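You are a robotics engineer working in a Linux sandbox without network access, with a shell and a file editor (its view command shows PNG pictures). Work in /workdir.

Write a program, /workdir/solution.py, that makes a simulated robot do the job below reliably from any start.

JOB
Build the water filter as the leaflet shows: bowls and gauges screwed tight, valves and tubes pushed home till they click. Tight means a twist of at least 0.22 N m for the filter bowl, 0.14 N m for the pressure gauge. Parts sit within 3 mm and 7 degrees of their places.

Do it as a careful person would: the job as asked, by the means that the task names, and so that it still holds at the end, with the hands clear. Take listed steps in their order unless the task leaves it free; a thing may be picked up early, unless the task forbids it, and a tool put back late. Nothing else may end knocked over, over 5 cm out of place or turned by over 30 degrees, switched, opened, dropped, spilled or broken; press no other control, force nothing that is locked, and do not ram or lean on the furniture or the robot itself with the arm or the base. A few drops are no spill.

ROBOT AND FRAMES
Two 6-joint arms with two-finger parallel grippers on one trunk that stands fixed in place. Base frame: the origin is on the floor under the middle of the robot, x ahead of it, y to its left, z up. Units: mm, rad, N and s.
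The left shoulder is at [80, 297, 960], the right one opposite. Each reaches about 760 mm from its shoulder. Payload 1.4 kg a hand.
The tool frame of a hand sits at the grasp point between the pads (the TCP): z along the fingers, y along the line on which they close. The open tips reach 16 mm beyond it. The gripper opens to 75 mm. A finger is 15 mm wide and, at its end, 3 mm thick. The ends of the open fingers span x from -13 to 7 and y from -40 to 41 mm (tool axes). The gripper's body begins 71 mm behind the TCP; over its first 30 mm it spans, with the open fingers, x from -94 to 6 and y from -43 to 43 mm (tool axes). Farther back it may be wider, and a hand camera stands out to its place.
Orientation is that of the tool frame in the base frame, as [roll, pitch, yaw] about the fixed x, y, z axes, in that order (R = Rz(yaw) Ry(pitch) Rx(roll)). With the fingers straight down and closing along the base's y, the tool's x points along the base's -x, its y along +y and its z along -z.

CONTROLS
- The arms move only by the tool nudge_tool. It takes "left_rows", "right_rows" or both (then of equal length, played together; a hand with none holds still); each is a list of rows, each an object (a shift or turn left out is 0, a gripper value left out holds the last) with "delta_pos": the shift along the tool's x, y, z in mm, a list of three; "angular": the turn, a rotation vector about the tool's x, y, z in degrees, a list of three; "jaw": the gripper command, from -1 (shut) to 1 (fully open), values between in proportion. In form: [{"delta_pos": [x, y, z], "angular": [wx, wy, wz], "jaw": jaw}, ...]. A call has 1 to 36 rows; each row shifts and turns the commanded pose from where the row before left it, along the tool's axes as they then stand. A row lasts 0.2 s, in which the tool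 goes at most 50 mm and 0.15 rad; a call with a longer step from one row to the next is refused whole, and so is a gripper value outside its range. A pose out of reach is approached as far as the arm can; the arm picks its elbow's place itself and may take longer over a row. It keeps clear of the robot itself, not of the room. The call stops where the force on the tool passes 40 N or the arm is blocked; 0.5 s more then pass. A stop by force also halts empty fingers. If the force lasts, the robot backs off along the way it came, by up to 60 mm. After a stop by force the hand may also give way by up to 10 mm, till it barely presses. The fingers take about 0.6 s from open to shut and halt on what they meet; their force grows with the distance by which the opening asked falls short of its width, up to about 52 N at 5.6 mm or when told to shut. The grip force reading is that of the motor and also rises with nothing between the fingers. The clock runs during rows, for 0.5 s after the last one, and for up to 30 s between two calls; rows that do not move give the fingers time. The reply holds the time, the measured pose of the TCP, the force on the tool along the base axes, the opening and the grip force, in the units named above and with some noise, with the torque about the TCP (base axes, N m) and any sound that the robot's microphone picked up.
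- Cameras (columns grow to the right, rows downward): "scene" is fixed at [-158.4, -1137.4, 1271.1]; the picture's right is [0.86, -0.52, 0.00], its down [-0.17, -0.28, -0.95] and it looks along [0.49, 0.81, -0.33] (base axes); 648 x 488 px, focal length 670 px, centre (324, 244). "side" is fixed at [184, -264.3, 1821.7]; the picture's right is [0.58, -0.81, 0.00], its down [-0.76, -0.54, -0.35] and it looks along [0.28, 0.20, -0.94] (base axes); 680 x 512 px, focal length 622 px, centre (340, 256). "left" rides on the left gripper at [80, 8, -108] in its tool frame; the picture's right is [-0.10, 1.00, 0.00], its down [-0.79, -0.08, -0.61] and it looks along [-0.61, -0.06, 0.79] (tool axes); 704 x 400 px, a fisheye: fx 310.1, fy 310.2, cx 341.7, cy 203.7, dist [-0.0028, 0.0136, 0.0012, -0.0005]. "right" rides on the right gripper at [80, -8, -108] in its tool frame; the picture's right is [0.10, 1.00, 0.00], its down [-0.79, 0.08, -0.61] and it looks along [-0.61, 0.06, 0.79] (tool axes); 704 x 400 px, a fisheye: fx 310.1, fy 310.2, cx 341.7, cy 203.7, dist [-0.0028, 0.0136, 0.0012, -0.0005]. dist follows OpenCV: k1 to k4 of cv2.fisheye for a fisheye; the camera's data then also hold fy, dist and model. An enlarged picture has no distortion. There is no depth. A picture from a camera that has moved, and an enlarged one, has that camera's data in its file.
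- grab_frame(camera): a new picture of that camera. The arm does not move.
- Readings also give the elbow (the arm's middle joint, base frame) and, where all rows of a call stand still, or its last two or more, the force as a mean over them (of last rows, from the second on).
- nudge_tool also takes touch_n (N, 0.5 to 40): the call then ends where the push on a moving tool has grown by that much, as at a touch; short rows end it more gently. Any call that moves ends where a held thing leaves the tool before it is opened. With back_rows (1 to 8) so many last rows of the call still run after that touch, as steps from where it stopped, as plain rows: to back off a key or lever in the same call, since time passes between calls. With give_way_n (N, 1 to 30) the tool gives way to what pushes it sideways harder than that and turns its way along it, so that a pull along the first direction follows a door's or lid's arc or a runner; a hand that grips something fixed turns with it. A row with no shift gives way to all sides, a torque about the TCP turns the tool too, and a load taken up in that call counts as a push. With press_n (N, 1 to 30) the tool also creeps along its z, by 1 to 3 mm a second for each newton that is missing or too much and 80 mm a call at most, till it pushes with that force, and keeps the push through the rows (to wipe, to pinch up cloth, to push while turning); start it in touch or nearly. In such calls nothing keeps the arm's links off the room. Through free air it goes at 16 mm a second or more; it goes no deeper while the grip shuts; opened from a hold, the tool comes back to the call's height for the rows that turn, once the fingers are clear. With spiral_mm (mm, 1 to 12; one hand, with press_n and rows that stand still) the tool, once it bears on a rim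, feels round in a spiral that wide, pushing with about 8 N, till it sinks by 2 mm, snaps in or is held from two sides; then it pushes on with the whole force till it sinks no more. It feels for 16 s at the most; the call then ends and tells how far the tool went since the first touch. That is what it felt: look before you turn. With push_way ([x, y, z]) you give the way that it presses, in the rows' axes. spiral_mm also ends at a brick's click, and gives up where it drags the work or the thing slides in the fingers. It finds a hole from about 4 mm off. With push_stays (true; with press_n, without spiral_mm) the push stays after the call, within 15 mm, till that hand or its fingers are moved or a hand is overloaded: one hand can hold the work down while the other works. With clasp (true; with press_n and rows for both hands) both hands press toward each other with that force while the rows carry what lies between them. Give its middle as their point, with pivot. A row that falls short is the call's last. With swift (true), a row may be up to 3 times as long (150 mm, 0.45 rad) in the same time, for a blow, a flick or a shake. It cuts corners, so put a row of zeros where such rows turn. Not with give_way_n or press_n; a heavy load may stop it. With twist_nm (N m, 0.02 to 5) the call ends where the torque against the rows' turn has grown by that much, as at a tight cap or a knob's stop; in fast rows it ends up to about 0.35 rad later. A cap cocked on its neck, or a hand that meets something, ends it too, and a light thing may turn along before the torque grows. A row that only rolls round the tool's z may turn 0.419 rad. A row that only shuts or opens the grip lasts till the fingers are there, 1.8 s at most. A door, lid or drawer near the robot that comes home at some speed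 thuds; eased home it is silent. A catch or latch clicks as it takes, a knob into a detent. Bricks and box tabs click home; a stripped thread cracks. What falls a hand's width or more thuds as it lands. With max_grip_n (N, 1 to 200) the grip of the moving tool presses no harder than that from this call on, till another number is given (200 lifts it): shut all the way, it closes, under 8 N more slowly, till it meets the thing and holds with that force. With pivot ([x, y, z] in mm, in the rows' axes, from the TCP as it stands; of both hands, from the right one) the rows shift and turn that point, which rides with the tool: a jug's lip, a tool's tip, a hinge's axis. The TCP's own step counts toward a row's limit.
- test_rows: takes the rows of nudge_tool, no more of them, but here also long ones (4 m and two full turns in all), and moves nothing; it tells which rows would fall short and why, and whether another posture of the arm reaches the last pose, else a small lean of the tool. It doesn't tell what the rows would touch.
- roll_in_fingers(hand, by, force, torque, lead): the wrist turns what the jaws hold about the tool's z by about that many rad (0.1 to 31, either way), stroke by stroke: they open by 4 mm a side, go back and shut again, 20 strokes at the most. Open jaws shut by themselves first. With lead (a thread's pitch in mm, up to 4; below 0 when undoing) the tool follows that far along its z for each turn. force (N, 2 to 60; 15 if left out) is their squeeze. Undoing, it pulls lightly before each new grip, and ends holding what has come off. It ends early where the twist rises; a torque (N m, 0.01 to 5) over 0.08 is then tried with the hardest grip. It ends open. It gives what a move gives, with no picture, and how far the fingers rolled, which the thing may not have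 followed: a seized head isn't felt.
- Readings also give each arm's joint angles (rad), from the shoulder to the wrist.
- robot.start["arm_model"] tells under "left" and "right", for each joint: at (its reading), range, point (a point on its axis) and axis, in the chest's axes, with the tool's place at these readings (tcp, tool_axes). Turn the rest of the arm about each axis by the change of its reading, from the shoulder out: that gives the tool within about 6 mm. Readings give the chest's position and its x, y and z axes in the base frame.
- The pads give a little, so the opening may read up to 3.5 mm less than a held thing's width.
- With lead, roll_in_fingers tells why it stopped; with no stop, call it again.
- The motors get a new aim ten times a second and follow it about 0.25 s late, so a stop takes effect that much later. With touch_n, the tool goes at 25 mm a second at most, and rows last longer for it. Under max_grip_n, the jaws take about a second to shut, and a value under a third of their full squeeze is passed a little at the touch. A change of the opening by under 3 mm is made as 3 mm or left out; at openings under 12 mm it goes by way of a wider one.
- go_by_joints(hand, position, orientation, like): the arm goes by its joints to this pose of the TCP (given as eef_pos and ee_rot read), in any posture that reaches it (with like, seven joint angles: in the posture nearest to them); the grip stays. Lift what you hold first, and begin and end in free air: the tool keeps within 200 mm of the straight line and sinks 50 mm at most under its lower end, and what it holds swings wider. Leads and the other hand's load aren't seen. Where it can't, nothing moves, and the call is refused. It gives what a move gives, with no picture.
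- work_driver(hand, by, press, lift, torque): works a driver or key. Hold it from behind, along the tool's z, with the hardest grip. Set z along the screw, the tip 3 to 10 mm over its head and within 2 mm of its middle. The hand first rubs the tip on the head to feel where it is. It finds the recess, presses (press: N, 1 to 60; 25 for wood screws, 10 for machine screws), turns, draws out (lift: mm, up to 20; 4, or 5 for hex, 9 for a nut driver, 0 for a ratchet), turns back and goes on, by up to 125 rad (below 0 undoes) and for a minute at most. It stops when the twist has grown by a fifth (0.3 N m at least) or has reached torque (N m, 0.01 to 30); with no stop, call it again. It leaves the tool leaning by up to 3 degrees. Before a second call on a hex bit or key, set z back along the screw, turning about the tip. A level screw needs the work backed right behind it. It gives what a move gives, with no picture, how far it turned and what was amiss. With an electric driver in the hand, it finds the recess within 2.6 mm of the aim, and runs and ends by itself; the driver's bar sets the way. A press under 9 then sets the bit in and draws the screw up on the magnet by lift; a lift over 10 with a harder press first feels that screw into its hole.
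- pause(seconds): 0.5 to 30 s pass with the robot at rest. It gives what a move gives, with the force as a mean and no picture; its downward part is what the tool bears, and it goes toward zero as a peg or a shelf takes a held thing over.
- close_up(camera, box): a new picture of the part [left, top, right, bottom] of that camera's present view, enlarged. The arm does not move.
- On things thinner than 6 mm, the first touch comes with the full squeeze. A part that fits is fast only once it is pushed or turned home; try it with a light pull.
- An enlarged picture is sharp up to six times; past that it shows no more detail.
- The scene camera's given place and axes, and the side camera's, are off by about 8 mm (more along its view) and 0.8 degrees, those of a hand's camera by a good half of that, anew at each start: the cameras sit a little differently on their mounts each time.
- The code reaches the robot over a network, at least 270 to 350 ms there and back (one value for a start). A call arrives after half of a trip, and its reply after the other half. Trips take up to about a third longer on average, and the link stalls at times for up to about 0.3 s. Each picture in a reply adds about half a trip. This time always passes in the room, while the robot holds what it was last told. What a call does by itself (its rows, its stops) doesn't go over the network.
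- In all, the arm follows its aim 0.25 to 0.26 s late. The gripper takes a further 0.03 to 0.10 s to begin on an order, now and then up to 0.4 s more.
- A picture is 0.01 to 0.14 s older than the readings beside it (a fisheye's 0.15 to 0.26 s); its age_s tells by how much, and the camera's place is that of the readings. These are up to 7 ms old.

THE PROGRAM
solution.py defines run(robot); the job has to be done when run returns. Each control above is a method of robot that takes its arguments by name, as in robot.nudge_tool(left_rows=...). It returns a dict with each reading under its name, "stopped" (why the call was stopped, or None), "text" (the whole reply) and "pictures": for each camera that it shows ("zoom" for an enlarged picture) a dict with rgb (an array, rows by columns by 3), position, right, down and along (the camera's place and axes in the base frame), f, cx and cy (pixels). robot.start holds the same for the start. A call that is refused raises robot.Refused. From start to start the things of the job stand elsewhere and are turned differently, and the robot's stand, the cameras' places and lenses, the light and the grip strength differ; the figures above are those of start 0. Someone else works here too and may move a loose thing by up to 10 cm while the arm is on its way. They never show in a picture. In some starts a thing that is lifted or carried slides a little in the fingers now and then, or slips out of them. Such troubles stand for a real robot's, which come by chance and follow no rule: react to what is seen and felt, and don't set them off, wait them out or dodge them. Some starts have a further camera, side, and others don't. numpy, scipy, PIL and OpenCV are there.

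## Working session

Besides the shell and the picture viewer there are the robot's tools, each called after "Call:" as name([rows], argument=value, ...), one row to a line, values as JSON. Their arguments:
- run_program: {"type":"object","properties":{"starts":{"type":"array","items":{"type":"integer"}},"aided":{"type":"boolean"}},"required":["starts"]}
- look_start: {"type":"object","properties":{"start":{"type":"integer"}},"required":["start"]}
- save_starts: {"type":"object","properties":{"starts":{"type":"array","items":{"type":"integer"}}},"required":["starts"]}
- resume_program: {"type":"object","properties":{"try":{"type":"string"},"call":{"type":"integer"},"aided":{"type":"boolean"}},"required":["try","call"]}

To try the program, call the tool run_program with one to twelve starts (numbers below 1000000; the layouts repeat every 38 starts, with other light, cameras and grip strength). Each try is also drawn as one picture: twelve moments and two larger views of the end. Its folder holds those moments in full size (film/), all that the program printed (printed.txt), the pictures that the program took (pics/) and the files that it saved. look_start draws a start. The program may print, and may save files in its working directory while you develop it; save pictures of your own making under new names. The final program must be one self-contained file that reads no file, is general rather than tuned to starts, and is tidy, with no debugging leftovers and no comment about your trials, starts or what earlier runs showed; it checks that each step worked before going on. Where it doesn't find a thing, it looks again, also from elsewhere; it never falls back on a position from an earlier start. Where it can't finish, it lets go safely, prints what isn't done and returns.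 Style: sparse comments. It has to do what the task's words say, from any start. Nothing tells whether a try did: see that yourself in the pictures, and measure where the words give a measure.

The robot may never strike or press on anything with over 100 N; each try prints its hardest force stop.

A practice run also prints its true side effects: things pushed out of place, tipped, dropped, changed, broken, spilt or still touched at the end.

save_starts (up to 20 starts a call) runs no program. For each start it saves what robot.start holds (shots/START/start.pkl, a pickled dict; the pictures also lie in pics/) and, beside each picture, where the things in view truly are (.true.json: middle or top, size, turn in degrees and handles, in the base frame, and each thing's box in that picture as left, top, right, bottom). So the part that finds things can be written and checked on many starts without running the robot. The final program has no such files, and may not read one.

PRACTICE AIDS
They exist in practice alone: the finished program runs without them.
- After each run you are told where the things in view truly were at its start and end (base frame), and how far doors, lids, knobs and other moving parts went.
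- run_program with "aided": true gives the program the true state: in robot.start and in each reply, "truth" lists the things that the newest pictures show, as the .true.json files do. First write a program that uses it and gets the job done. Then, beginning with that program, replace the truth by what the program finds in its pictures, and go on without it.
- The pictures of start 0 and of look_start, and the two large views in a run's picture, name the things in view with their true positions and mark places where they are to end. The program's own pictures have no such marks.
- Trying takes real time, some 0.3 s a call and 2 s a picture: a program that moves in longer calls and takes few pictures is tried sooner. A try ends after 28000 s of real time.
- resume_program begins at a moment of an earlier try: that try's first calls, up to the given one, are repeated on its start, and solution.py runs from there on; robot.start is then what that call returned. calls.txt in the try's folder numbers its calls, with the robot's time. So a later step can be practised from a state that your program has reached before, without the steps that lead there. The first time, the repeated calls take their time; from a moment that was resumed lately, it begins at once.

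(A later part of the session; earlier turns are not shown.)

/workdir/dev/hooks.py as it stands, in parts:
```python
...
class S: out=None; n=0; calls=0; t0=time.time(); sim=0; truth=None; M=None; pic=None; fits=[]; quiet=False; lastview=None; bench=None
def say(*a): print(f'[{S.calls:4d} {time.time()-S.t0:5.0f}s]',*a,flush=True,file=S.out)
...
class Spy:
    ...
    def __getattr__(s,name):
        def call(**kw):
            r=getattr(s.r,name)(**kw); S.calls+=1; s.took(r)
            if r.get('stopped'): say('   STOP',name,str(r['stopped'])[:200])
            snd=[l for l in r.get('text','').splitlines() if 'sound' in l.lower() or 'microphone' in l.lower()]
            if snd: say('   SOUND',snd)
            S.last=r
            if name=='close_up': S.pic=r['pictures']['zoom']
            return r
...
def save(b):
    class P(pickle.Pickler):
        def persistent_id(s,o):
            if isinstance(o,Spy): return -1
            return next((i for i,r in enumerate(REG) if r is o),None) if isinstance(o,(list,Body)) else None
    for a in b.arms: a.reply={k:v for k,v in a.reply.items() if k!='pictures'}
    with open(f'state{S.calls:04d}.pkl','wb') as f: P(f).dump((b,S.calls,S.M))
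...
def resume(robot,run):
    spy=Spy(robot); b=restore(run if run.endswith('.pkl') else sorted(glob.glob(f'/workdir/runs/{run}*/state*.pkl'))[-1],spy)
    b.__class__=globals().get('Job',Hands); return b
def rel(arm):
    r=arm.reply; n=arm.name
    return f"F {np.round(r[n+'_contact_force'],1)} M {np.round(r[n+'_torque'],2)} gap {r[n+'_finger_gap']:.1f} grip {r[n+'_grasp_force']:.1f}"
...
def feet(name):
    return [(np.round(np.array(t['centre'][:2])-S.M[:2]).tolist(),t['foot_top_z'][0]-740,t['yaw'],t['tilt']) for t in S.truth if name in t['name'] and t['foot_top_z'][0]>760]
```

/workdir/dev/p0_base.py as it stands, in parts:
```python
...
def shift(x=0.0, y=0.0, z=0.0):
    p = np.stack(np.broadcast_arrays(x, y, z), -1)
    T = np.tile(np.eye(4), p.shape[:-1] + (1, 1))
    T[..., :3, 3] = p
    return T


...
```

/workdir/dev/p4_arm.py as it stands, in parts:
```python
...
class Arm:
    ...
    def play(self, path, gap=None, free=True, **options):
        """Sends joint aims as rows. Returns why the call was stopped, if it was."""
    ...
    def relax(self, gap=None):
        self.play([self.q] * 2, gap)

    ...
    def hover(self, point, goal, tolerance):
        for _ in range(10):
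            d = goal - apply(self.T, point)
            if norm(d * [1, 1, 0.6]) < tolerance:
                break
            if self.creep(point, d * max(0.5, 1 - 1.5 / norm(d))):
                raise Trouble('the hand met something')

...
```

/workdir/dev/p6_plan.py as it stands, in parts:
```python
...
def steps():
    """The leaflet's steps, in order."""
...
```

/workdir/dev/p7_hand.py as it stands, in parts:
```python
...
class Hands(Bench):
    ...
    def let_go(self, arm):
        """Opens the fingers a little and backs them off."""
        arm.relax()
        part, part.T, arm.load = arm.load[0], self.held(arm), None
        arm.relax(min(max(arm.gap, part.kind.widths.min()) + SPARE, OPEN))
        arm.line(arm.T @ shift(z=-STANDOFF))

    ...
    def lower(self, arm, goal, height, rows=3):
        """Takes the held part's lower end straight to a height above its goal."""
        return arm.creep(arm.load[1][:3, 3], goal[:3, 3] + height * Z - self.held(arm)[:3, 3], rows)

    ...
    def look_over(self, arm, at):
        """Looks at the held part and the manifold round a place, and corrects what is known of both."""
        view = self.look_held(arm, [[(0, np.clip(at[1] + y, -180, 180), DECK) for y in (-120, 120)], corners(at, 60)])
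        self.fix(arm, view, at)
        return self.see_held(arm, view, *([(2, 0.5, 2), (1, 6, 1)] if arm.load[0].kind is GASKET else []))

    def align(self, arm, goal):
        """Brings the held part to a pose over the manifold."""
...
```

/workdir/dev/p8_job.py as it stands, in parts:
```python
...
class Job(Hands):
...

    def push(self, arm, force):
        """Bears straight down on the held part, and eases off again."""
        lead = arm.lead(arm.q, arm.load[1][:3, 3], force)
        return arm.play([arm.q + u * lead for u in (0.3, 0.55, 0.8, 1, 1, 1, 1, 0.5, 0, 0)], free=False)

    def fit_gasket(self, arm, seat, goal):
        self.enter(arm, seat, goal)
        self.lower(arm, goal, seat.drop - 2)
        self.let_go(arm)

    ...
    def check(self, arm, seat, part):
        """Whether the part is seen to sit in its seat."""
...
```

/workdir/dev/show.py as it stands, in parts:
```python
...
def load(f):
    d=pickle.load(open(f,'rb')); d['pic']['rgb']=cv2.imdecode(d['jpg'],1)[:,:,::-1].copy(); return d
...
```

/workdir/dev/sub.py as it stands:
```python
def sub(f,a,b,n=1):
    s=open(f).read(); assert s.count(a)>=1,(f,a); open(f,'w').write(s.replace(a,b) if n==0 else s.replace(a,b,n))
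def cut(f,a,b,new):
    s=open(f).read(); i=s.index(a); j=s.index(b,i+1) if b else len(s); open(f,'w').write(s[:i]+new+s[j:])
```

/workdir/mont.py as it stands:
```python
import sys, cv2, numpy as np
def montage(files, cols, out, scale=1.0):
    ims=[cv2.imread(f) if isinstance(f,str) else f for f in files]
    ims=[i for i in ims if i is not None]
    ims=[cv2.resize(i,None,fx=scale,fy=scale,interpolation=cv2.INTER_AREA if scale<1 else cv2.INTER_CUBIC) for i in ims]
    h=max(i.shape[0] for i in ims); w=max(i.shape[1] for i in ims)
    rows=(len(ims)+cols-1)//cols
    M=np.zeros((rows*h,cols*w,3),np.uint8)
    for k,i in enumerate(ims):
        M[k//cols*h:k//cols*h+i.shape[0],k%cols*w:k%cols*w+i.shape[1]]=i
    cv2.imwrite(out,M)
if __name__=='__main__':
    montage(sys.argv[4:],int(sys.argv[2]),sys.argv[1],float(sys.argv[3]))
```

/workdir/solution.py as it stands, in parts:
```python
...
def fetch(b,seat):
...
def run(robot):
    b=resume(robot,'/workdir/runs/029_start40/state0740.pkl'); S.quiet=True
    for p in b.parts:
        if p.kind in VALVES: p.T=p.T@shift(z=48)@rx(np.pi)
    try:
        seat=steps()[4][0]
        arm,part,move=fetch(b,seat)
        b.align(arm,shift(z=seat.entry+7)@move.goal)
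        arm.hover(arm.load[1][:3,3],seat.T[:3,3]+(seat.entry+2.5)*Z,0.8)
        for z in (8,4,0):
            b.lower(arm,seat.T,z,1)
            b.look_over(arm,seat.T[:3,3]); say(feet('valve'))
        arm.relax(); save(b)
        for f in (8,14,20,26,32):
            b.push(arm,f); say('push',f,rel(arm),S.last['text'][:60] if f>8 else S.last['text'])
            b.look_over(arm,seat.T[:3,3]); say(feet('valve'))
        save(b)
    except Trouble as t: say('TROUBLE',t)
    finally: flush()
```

Call:
resume_program(try="029_start40", call=740, aided=true)

```text
start 40: the program crashed; ended at 1479 s after 74 calls; force stops 0; side effects: sink valve0 is still touched; picture: runs/038_start40/film.png
truly, at the start (base frame, mm): bowl gasket middle [365.0, 123.0, 755.0], turned -90.0 degrees; sediment cartridge middle [658.0, 301.0, 782.0], turned 30.0 degrees; bowl gasket middle [365.0, 35.0, 755.0], turned -90.0 degrees; carbon cartridge middle [500.0, 386.0, 782.0], turned -176.0 degrees; bowl gasket middle [365.0, -53.0, 755.0], turned -90.0 degrees; polishing cartridge middle [377.0, 223.0, 782.0], turned -150.0 degrees; filter bowl middle [351.0, -217.0, 767.0], turned 61.0 degrees; filter bowl middle [393.0, -431.0, 767.0], turned -105.0 degrees; filter bowl middle [632.0, -299.0, 767.0], turned -82.0 degrees; pressure gauge middle [578.0, 433.0, 757.0], turned 112.0 degrees; inlet valve middle [316.0, 227.0, 751.0], turned -9.0 degrees; inlet tube middle [442.0, -330.0, 781.0], turned -90.0 degrees; pressure gauge middle [550.0, 298.0, 757.0], turned 110.0 degrees; outlet valve middle [328.0, -411.0, 751.0], turned 19.0 degrees; outlet tube middle [498.0, -330.0, 781.0], turned -90.0 degrees
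truly, at the end (base frame, mm): bowl gasket middle [523.0, 115.0, 773.0], turned -119.0 degrees; sediment cartridge middle [523.0, 115.0, 832.0], turned 30.0 degrees; bowl gasket middle [523.0, 35.0, 773.0], turned -27.0 degrees; carbon cartridge middle [523.0, 35.0, 832.0], turned 154.0 degrees; bowl gasket middle [523.0, -45.0, 773.0], turned -120.0 degrees; polishing cartridge middle [523.0, -45.0, 832.0], turned 165.0 degrees; filter bowl middle [523.0, 115.0, 840.0], turned 103.0 degrees; filter bowl middle [523.0, -45.0, 840.0], turned 163.0 degrees; filter bowl middle [523.0, 35.0, 840.0], turned 148.0 degrees; pressure gauge middle [578.0, 433.0, 757.0], turned 112.0 degrees; inlet valve middle [478.0, 183.0, 798.0], turned -90.0 degrees; inlet tube middle [442.0, -330.0, 781.0], turned -90.0 degrees; pressure gauge middle [550.0, 298.0, 757.0], turned 110.0 degrees; outlet valve middle [328.0, -411.0, 751.0], turned 19.0 degrees; outlet tube middle [498.0, -330.0, 781.0], turned -90.0 degrees; leaflet middle [695.0, 18.0, 873.0], turned -92.0 degrees
Traceback (most recent call last):
  File "solution.py", line 32, in run
    b.push(arm,f); say('push',f,rel(arm),S.last['text'][:60] if f>8 else S.last['text'])
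    ~~~~~~^^^^^^^
  File "/workdir/dev/p8_job.py", line 25, in push
    return arm.play([arm.q + u * lead for u in (0.3, 0.55, 0.8, 1, 1, 1, 1, 0.5, 0, 0)], free=False)
           ~~~~~~~~^^^^^^^^^^^^^^^^^^^^^^^^^^^^^^^^^^^^^^^^^^^^^^^^^^^^^^^^^^^^^^^^^^^^^^^^^^^^^^^^^
  File "/workdir/dev/p4_arm.py", line 142, in play
    self.note(self.robot.nudge_tool(**{self.name + '_rows': rows[k:k + 36]}, **options))
              ~~~~~~~~~~~~~~~~~~~~~^^^^^^^^^^^^^^^^^^^^^^^^^^^^^^^^^^^^^^^^^^^^^^^^^^^^
  File "/workdir/dev/hooks.py", line 16, in call
    r=getattr(s.r,name)(**kw); S.calls+=1; s.took(r)
Refused: row 8 steps farther than a row can; nothing moved
```

```bash
cd /workdir/dev; cut -c1-220 ../runs/038_start40/log.txt | grep -v "route\|   see [a-z ]*True" | tail -60
```

```text
[ 740     2s] plan inlet valve at [-196.  191.    9.] c6.6 left h40 t60 135>135 rest [-60. 370.   0.] 1 0.6s
[ 752    26s]    grip F [-0.6 -1.9  0.8] M [0.02 0.06 0.06] gap 24.5 grip 57.0
[ 755    34s]    see_held True held at [-196.6  217.9   41.5] lean [-10.9 -56.3] err [-3.1  1.4  2.7] yaw -101/-11.0 tilt 89.5/90
[ 758    55s]    see_held True held at [-62.5 368.   29.3] lean [0.3 0.6] err [ 1.6 -2.8 -0.7] yaw 62/-149.0 tilt 0.7/1
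[ 761    66s]    lower to -3.0 got [ 0.1  2.1 -0.2] F [-3.4  1.1  4.2] M [-0.09  0.11 -0.07] gap 24.5 grip 57.1
[ 765    75s] put TRUE [-61. 377.  24.] yaw -148.0 tilt 0 [-63.25 379.23  24.5 ]
[ 765    75s] plan inlet valve at [-63. 379.  24.] c2.8 left h40 t30 0>0 seat 0.1s
[ 769    84s]    see gauge False 
[ 783   109s]    grip F [0.4 1.6 3.5] M [0.05 0.07 0.02] gap 24.8 grip 56.9
[ 785   113s]    see_held True held at [-59.9 373.1  27.5] lean [1.1 0.2] err [ 2.6 -2.9  0.5] yaw 9/-148.0 tilt 1.1/1
[ 788   122s]    see_held True held at [-33.7 147.1  57. ] lean [0.2 0.3] err [ 4.4  0.2 -0. ] yaw 64/-90.0 tilt 0.4/1
[ 797   133s]    hover 9 calls tol 0.8 left [ 0.2  0.5 -0.8] el 1.89
[ 798   135s]    lower to 8.0 got [0.2 0.4 9.7] F [-6.2  2.   1.1] M [-0.03  0.   -0.06] gap 24.8 grip 57.2
[ 799   136s]    see_held True held at [-32.4 148.4  43.4] lean [ 1.3 -0. ] err [ 5.1  0.4 -0.6] yaw -2/-90.0 tilt 1.3/0
[ 799   136s] [([-37.0, 148.0], 43.0, -90.0, 0)]
[ 800   138s]    lower to 4.0 got [0.8 1.  3.7] F [-5.4  2.6  0.6] M [ 0.02 -0.01 -0.04] gap 24.8 grip 57.4
[ 801   139s]    see_held True held at [-32.3 148.2  37.4] lean [ 1.8 -0.2] err [ 4.5  0.2 -0.6] yaw -5/-90.0 tilt 1.9/1
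[ 801   139s] [([-36.0, 148.0], 37.0, -90.0, 1)]
[ 802   141s]    lower to 0.0 got [-0.1  0.6  1.1] F [-4.2  1.7  2.7] M [-0.01  0.07 -0.04] gap 24.8 grip 56.7
[ 803   143s]    see_held True held at [-32.9 148.1  35.1] lean [ 2.1 -0.2] err [4.  0.1 0.1] yaw -6/-90.0 tilt 2.2/1
[ 803   143s] [([-36.0, 148.0], 35.0, -90.0, 1)]
[ 805   148s] push 8 F [-5.5  2.8  2. ] M [-0.02 -0.04 -0.01] gap 24.8 grip 57.0 time: 1466.2
left_eef_pos: [479.7, 179.4, 824.6]
left_ee_rot: [3.129, 0.524, -3.122]
left_contact_force: [-5.5, 2.8, 2.0]
left_torque: [-0.02, -0.04, -0.01]
left_finger_gap: 24.8
left_grasp_force: 57.0
left_joint angles: [0.319, 0.503, 0.0, 1.876, 0.269, 1.749, 0.297]
left_elbow: [200.2, 253.9, 1191.2]
right_eef_pos: [231.8, -459.5, 1100.4]
right_ee_rot: [3.131, 0.492, 2.389]
right_contact_force: [0.3, 0.3, 0.0]
right_torque: [-0.02, -0.02, -0.03]
right_finger_gap: 48.7
right_grasp_force: 0.0
right_joint angles: [-0.756, -0.312, 0.0, 1.621, 1.34, 1.559, -0.003]
right_elbow: [14.8, -258.0, 1211.2]
left joints allow a turn about the tool's z of: [2.443, -1.745]
chest position: [-0.1, -0.1, 959.9]
chest axes: [[1.0, 0.0, 0.0001], [0.0, 1.0, 0.0], [-0.0001, 0.0, 1.0]]
[ 806   149s]    see_held True held at [-32.4 147.8  35.1] lean [ 2.1 -0.2] err [ 4.5 -0.3  0.1] yaw -5/-90.0 tilt 2.1/1
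[ 806   149s] [([-36.0, 148.0], 35.0, -90.0, 1)]
[ 807   153s] push 14 F [-1.2  0.   6. ] M [-0.04  0.   -0.02] gap 24.8 grip 56.8 time: 1469.8
left_eef_pos: [480.2, 180.6, 824.3]
left_ee_rot
[ 808   154s]    see_held True held at [-32.5 147.8  34.9] lean [ 2.  -0.2] err [ 4.3 -0.3 -0.1] yaw -6/-90.0 tilt 2.0/1
[ 808   154s] [([-36.0, 148.0], 35.0, -90.0, 1)]
[ 809   158s] push 20 F [-1.3 -0.2  2.1] M [-0.02 -0.22  0.04] gap 24.8 grip 56.1 time: 1473.3
left_eef_pos: [480.2, 181.0, 823.7]
left_ee_rot
[ 810   159s]    see_held True held at [-32.4 148.2  34.1] lean [ 1.9 -0.2] err [4.4 0.1 0.1] yaw -7/-90.0 tilt 1.9/1
[ 810   159s] [([-36.0, 148.0], 34.0, -90.0, 1)]
[ 811   163s] push 26 F [-6.9  2.3 -0.3] M [-0.06 -0.27  0.06] gap 24.8 grip 57.2 time: 1476.9
left_eef_pos: [480.1, 181.3, 823.6]
left_ee_rot
[ 813   166s]    see_held True held at [-32.5 148.2  34. ] lean [ 1.5 -0.2] err [5.2 0.1 0. ] yaw -6/-90.0 tilt 1.6/1
[ 813   166s] [([-37.0, 148.0], 34.0, -90.0, 1)]
```

```bash
cd /workdir/runs/038_start40; ls; tail -14 calls.txt | cut -c1-250; grep -il "click\|heard\|thud" ../*/calls.txt ../*/printed.txt ../*/log.txt 2>/dev/null | head
```

```text
calls.txt
film
film.png
log.txt
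pics
printed.txt
rec
solution.py
state0765.pkl
state0786.pkl
state0804.pkl
800 1459.4 s nudge_tool
801 1459.8 s close_up
802 1461.4 s nudge_tool
803 1461.7 s close_up
804 1463.3 s nudge_tool
805 1466.2 s nudge_tool
806 1466.6 s close_up
807 1469.8 s nudge_tool
808 1470.1 s close_up
809 1473.3 s nudge_tool
810 1473.7 s close_up
811 1476.9 s nudge_tool
812 1477.3 s close_up
813 1477.8 s close_up
```

```bash
cd /workdir/dev; python3 - <<'E'
from sub import *
sub('hooks.py',"""            snd=[l for l in r.get('text','').splitlines() if 'sound' in l.lower() or 'microphone' in l.lower()]
            if snd: say('   SOUND',snd)
""","""            snd=[l for l in r.get('text','').splitlines() if l and not l.startswith(('left','right','time','chest')) and name!='close_up']
            if snd: say('   TEXT',snd,{k:v for k,v in r.items() if not k.startswith(('left','right','time','chest','text','pictures','truth','stopped'))})
""")
cut('p8_job.py',"    def push","    def fit_gasket",'''    def push(self, arm, force):
        """Bears straight down on the held part, and eases off again."""
        lead, ramp = arm.lead(arm.q, arm.load[1][:3, 3], force), np.linspace(0, 1, int(force / 4) + 3)
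        return arm.play([arm.q + u * lead for u in (*ramp[1:], 1, 1, 1, *ramp[-2::-1], 0)], free=False)

''')
sub('../solution.py',"""    b=resume(robot,'/workdir/runs/029_start40/state0740.pkl'); S.quiet=True
    for p in b.parts:
        if p.kind in VALVES: p.T=p.T@shift(z=48)@rx(np.pi)
""","""    b=resume(robot,'/workdir/runs/038_start40/state0804.pkl'); S.quiet=True
""")
cut('../solution.py',"        seat=steps()[4][0]","    except Trouble as t: say('TROUBLE'",'''        seat=steps()[4][0]; arm=b.arms[0]; part=arm.load[0]
        for f in (14,17,20,30):
            b.push(arm,f); say('push',f,rel(arm))
            b.look_over(arm,seat.T[:3,3]); say(feet('valve'))
        arm.play([arm.q+u*arm.lead(arm.q,arm.load[1][:3,3],-4) for u in (0.5,1,1,1,1)],free=False); say('pull',rel(arm))
        b.look_over(arm,seat.T[:3,3]); say(feet('valve'))
        b.let_go(arm); say(b.check(arm,seat,part)); part.T=seat.T; part.fitted=True; save(b)
        seat=steps()[5][0]
        arm,part,move=fetch(b,seat)
        b.align(arm,shift(z=seat.entry+7)@move.goal)
        arm.hover(arm.load[1][:3,3],seat.T[:3,3]+(seat.entry+2.5)*Z,0.8)
        for z in (8,4,0):
            b.lower(arm,seat.T,z,1)
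            b.look_over(arm,seat.T[:3,3]); say(feet('tube'))
        arm.relax(); save(b)
        for f in (6,10,14,18,22,28):
            b.push(arm,f); say('push',f,rel(arm))
            b.look_over(arm,seat.T[:3,3]); say(feet('tube'))
        save(b)
''')
sub('hooks.py',"if name in t['name'] and t['foot_top_z'][0]>760]","if name in t['name'] and t['foot_top_z'][0]>760 and np.hypot(*(np.array(t['centre'][:2])-S.M[:2]))<200]")
E
```

```text
(no output)
```

Call:
resume_program(try="038_start40", call=804, aided=true)

```text
start 40: the program ran to its end; ended at 1575 s after 68 calls; force stops 0; side effects: sink tube0 is still touched; picture: runs/039_start40/film.png
truly, at the start (base frame, mm): bowl gasket middle [365.0, 123.0, 755.0], turned -90.0 degrees; sediment cartridge middle [658.0, 301.0, 782.0], turned 30.0 degrees; bowl gasket middle [365.0, 35.0, 755.0], turned -90.0 degrees; carbon cartridge middle [500.0, 386.0, 782.0], turned -176.0 degrees; bowl gasket middle [365.0, -53.0, 755.0], turned -90.0 degrees; polishing cartridge middle [377.0, 223.0, 782.0], turned -150.0 degrees; filter bowl middle [351.0, -217.0, 767.0], turned 61.0 degrees; filter bowl middle [393.0, -431.0, 767.0], turned -105.0 degrees; filter bowl middle [632.0, -299.0, 767.0], turned -82.0 degrees; pressure gauge middle [578.0, 433.0, 757.0], turned 112.0 degrees; inlet valve middle [316.0, 227.0, 751.0], turned -9.0 degrees; inlet tube middle [442.0, -330.0, 781.0], turned -90.0 degrees; pressure gauge middle [550.0, 298.0, 757.0], turned 110.0 degrees; outlet valve middle [328.0, -411.0, 751.0], turned 19.0 degrees; outlet tube middle [498.0, -330.0, 781.0], turned -90.0 degrees
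truly, at the end (base frame, mm): bowl gasket middle [523.0, 115.0, 773.0], turned -119.0 degrees; sediment cartridge middle [523.0, 115.0, 832.0], turned 30.0 degrees; bowl gasket middle [523.0, 35.0, 773.0], turned -27.0 degrees; carbon cartridge middle [523.0, 35.0, 832.0], turned 154.0 degrees; bowl gasket middle [523.0, -45.0, 773.0], turned -120.0 degrees; polishing cartridge middle [523.0, -45.0, 832.0], turned 165.0 degrees; filter bowl middle [523.0, 115.0, 840.0], turned 103.0 degrees; filter bowl middle [523.0, -45.0, 840.0], turned 163.0 degrees; filter bowl middle [523.0, 35.0, 840.0], turned 148.0 degrees; pressure gauge middle [578.0, 433.0, 757.0], turned 112.0 degrees; inlet valve middle [478.0, 183.0, 798.0], turned -90.0 degrees; inlet tube middle [482.0, 183.0, 842.0], turned -79.0 degrees; pressure gauge middle [550.0, 298.0, 757.0], turned 110.0 degrees; outlet valve middle [328.0, -411.0, 751.0], turned 19.0 degrees; outlet tube middle [498.0, -330.0, 781.0], turned -90.0 degrees; leaflet middle [695.0, 18.0, 873.0], turned -92.0 degrees
```

```bash
cd /workdir/dev; cut -c1-220 ../runs/039_start40/log.txt | grep -v "route\|   see [a-z ]*True" | tail -70
```

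```text
[ 805    92s] push 14 F [-1.2  1.3  1.2] M [-0.04  0.   -0.01] gap 24.8 grip 56.7
[ 806    93s]    see_held True held at [-32.3 147.8  35.3] lean [ 2.2 -0.3] err [ 4.6 -0.3  0.3] yaw -8/-90.0 tilt 2.2/1
[ 806    93s] [([-36.0, 148.0], 35.0, -90.0, 1)]
[ 807    98s] push 17 F [ 2.  -1.7  5.2] M [0.02 0.06 0.03] gap 24.8 grip 56.9
[ 808   100s]    see_held True held at [-32.7 147.9  35.2] lean [ 2.2 -0.3] err [ 4.2 -0.2  0.1] yaw -7/-90.0 tilt 2.2/1
[ 808   100s] [([-36.0, 148.0], 35.0, -90.0, 1)]
[ 809   105s]    TEXT ['heard: snap'] {'heard': 'snap'}
[ 809   105s] push 20 F [ 0.4 -0.4  0.1] M [-0.12 -0.07  0.  ] gap 24.8 grip 56.9
[ 810   107s]    see_held True held at [-32.4 148.   33.9] lean [ 1.1 -0.1] err [ 5.  -0.  -0.1] yaw -6/-90.0 tilt 1.1/0
[ 810   107s] [([-37.0, 148.0], 34.0, -90.0, 0)]
[ 811   113s] push 30 F [-3.5  1.3  3.2] M [-0.03  0.07  0.02] gap 24.8 grip 57.0
[ 812   115s]    see_held True held at [-32.7 147.9  33.7] lean [ 0.9 -0. ] err [ 4.7 -0.1 -0.3] yaw -1/-90.0 tilt 0.9/0
[ 812   115s] [([-37.0, 148.0], 34.0, -90.0, 0)]
[ 813   117s] pull F [ 1.5  0.1 -0.1] M [-0.05  0.07 -0.05] gap 24.8 grip 57.1
[ 814   118s]    see_held True held at [-32.6 147.9  34.2] lean [0.9 0. ] err [ 4.8 -0.1  0.2] yaw 0/-90.0 tilt 0.9/0
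[ 814   118s] [([-37.0, 148.0], 34.0, -90.0, 0)]
[ 819   125s] check inlet valve True [-0.5 -0.2  0.1 -0.1  0.7  0.4] TRUE [-37. 148.  58.] yaw -90.0 tilt 0 want [-32.7 148.   58. ]
[ 819   125s] True
[ 819   125s] plan inlet tube at [ -70. -364.   41.] c3.1 right h62 t50 30>45 seat 0.2s
[ 833   145s]    grip F [-5.6 -0.3  3.5] M [-0.01 -0.03  0.08] gap 11.5 grip 56.9
[ 835   148s]    see_held True held at [ -71.9 -366.    33.6] lean [1.1 0.1] err [0.8 0.1 1.1] yaw 7/-90.0 tilt 1.1/0
[ 841   163s]    see_held True held at [-31.4 148.7  83.8] lean [-0.7 -0.8] err [2.1 1.2 1.3] yaw -134/-75.0 tilt 1.1/1
[ 845   168s]    hover 4 calls tol 0.8 left [ 0.3  0.1 -0.8] el 1.07
[ 846   169s]    lower to 8.0 got [ 1.1  1.3 18.1] F [-2.4 -2.9  1.2] M [-0.03  0.03  0.04] gap 11.5 grip 56.7
[ 848   172s]    see_held True held at [-30.9 150.1  84.6] lean [-1.4 -1.3] err [2.2 2.3 1. ] yaw -137/-75.0 tilt 1.9/1
[ 848   172s] [([-34.0, 147.0], 83.0, -75.0, 1)]
[ 849   174s]    lower to 4.0 got [2.3 2.2 7.1] F [-6.2 -7.9 -0.2] M [ 0.04 -0.07  0.02] gap 11.5 grip 57.3
[ 851   176s]    see_held True held at [-30.4 150.9  72.9] lean [-1.3 -1.2] err [2.8 2.1 1.4] yaw -138/-75.0 tilt 1.8/1
[ 851   176s] [([-34.0, 148.0], 72.0, -75.0, 1)]
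[ 852   178s]    lower to 0.0 got [2.7 3.  4.4] F [-3.3 -5.7  0.7] M [ 0.03 -0.02 -0.01] gap 11.5 grip 56.8
[ 854   181s]    see_held True held at [-30.  151.3  70. ] lean [-1.4 -1.4] err [3.1 2.4 1.5] yaw -136/-75.0 tilt 2.0/1
[ 854   181s] [([-34.0, 148.0], 69.0, -75.0, 1)]
[ 856   186s] push 6 F [-4.6 -5.4  0.3] M [ 0.03  0.01 -0.02] gap 11.5 grip 57.1
[ 858   189s]    see_held True held at [-29.3 152.   66.8] lean [-1.5 -1.5] err [2.7 3.1 1.3] yaw -136/-75.0 tilt 2.1/1
[ 858   189s] [([-33.0, 148.0], 66.0, -75.0, 1)]
[ 859   192s] push 10 F [-6.2 -7.1  1.2] M [-0.02  0.02  0.01] gap 11.5 grip 57.4
[ 861   195s]    see_held True held at [-28.4 153.   66.2] lean [-1.9 -1.9] err [3.4 2.8 0.7] yaw -135/-75.0 tilt 2.7/1
[ 861   195s] [([-33.0, 149.0], 65.0, -75.0, 1)]
[ 862   200s]    TEXT ['heard: snap'] {'heard': 'snap'}
[ 862   200s] push 14 F [-7.  -9.1  1.2] M [0.05 0.01 0.01] gap 11.5 grip 56.9
[ 864   203s]    see_held True held at [-28.6 153.2  64.8] lean [-2.  -2.1] err [3.2 3.8 0.2] yaw -133/-76.0 tilt 2.9/0
[ 864   203s] [([-33.0, 148.0], 64.0, -76.0, 0)]
[ 865   208s] push 18 F [-7.9 -9.5  3.9] M [-0.06  0.15  0.01] gap 11.5 grip 56.7
[ 867   211s]    see_held True held at [-28.2 153.4  64.6] lean [-1.9 -2.4] err [3.6 3.8 0.1] yaw -128/-78.0 tilt 3.1/0
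[ 867   211s] [([-33.0, 148.0], 64.0, -78.0, 0)]
[ 868   216s] push 22 F [-8.1 -7.7  2.1] M [-0.1   0.13 -0.02] gap 11.5 grip 56.7
[ 869   218s]    see_held True held at [-27.8 153.9  65. ] lean [-2.1 -2.7] err [3.8 4.2 0.4] yaw -128/-79.0 tilt 3.5/0
[ 869   218s] [([-33.0, 148.0], 64.0, -79.0, 0)]
[ 870   221s]    STOP nudge_tool stopped in row 11 (right hand): the arm was blocked; the commanded pose is now the measured one
[ 870   221s]    TEXT ['stops so far: 1', 'stopped in row 11 (right hand): the arm was blocked; the commanded pose is now the measured one'] {'stops so far': 1}
[ 870   221s] push 28 F [-6.9 -8.5 10.5] M [-0.2   0.29  0.  ] gap 11.5 grip 56.4
[ 872   224s]    see_held True held at [-27.4 154.7  64. ] lean [-2.3 -3.1] err [ 4.   4.7 -0.6] yaw -127/-79.0 tilt 3.8/0
[ 872   224s] [([-33.0, 148.0], 64.0, -79.0, 0)]
```

```bash
cd /workdir/dev; python3 show.py 039 3 0.6 806 819 835 841 848 864
```

```text
(no output)
```

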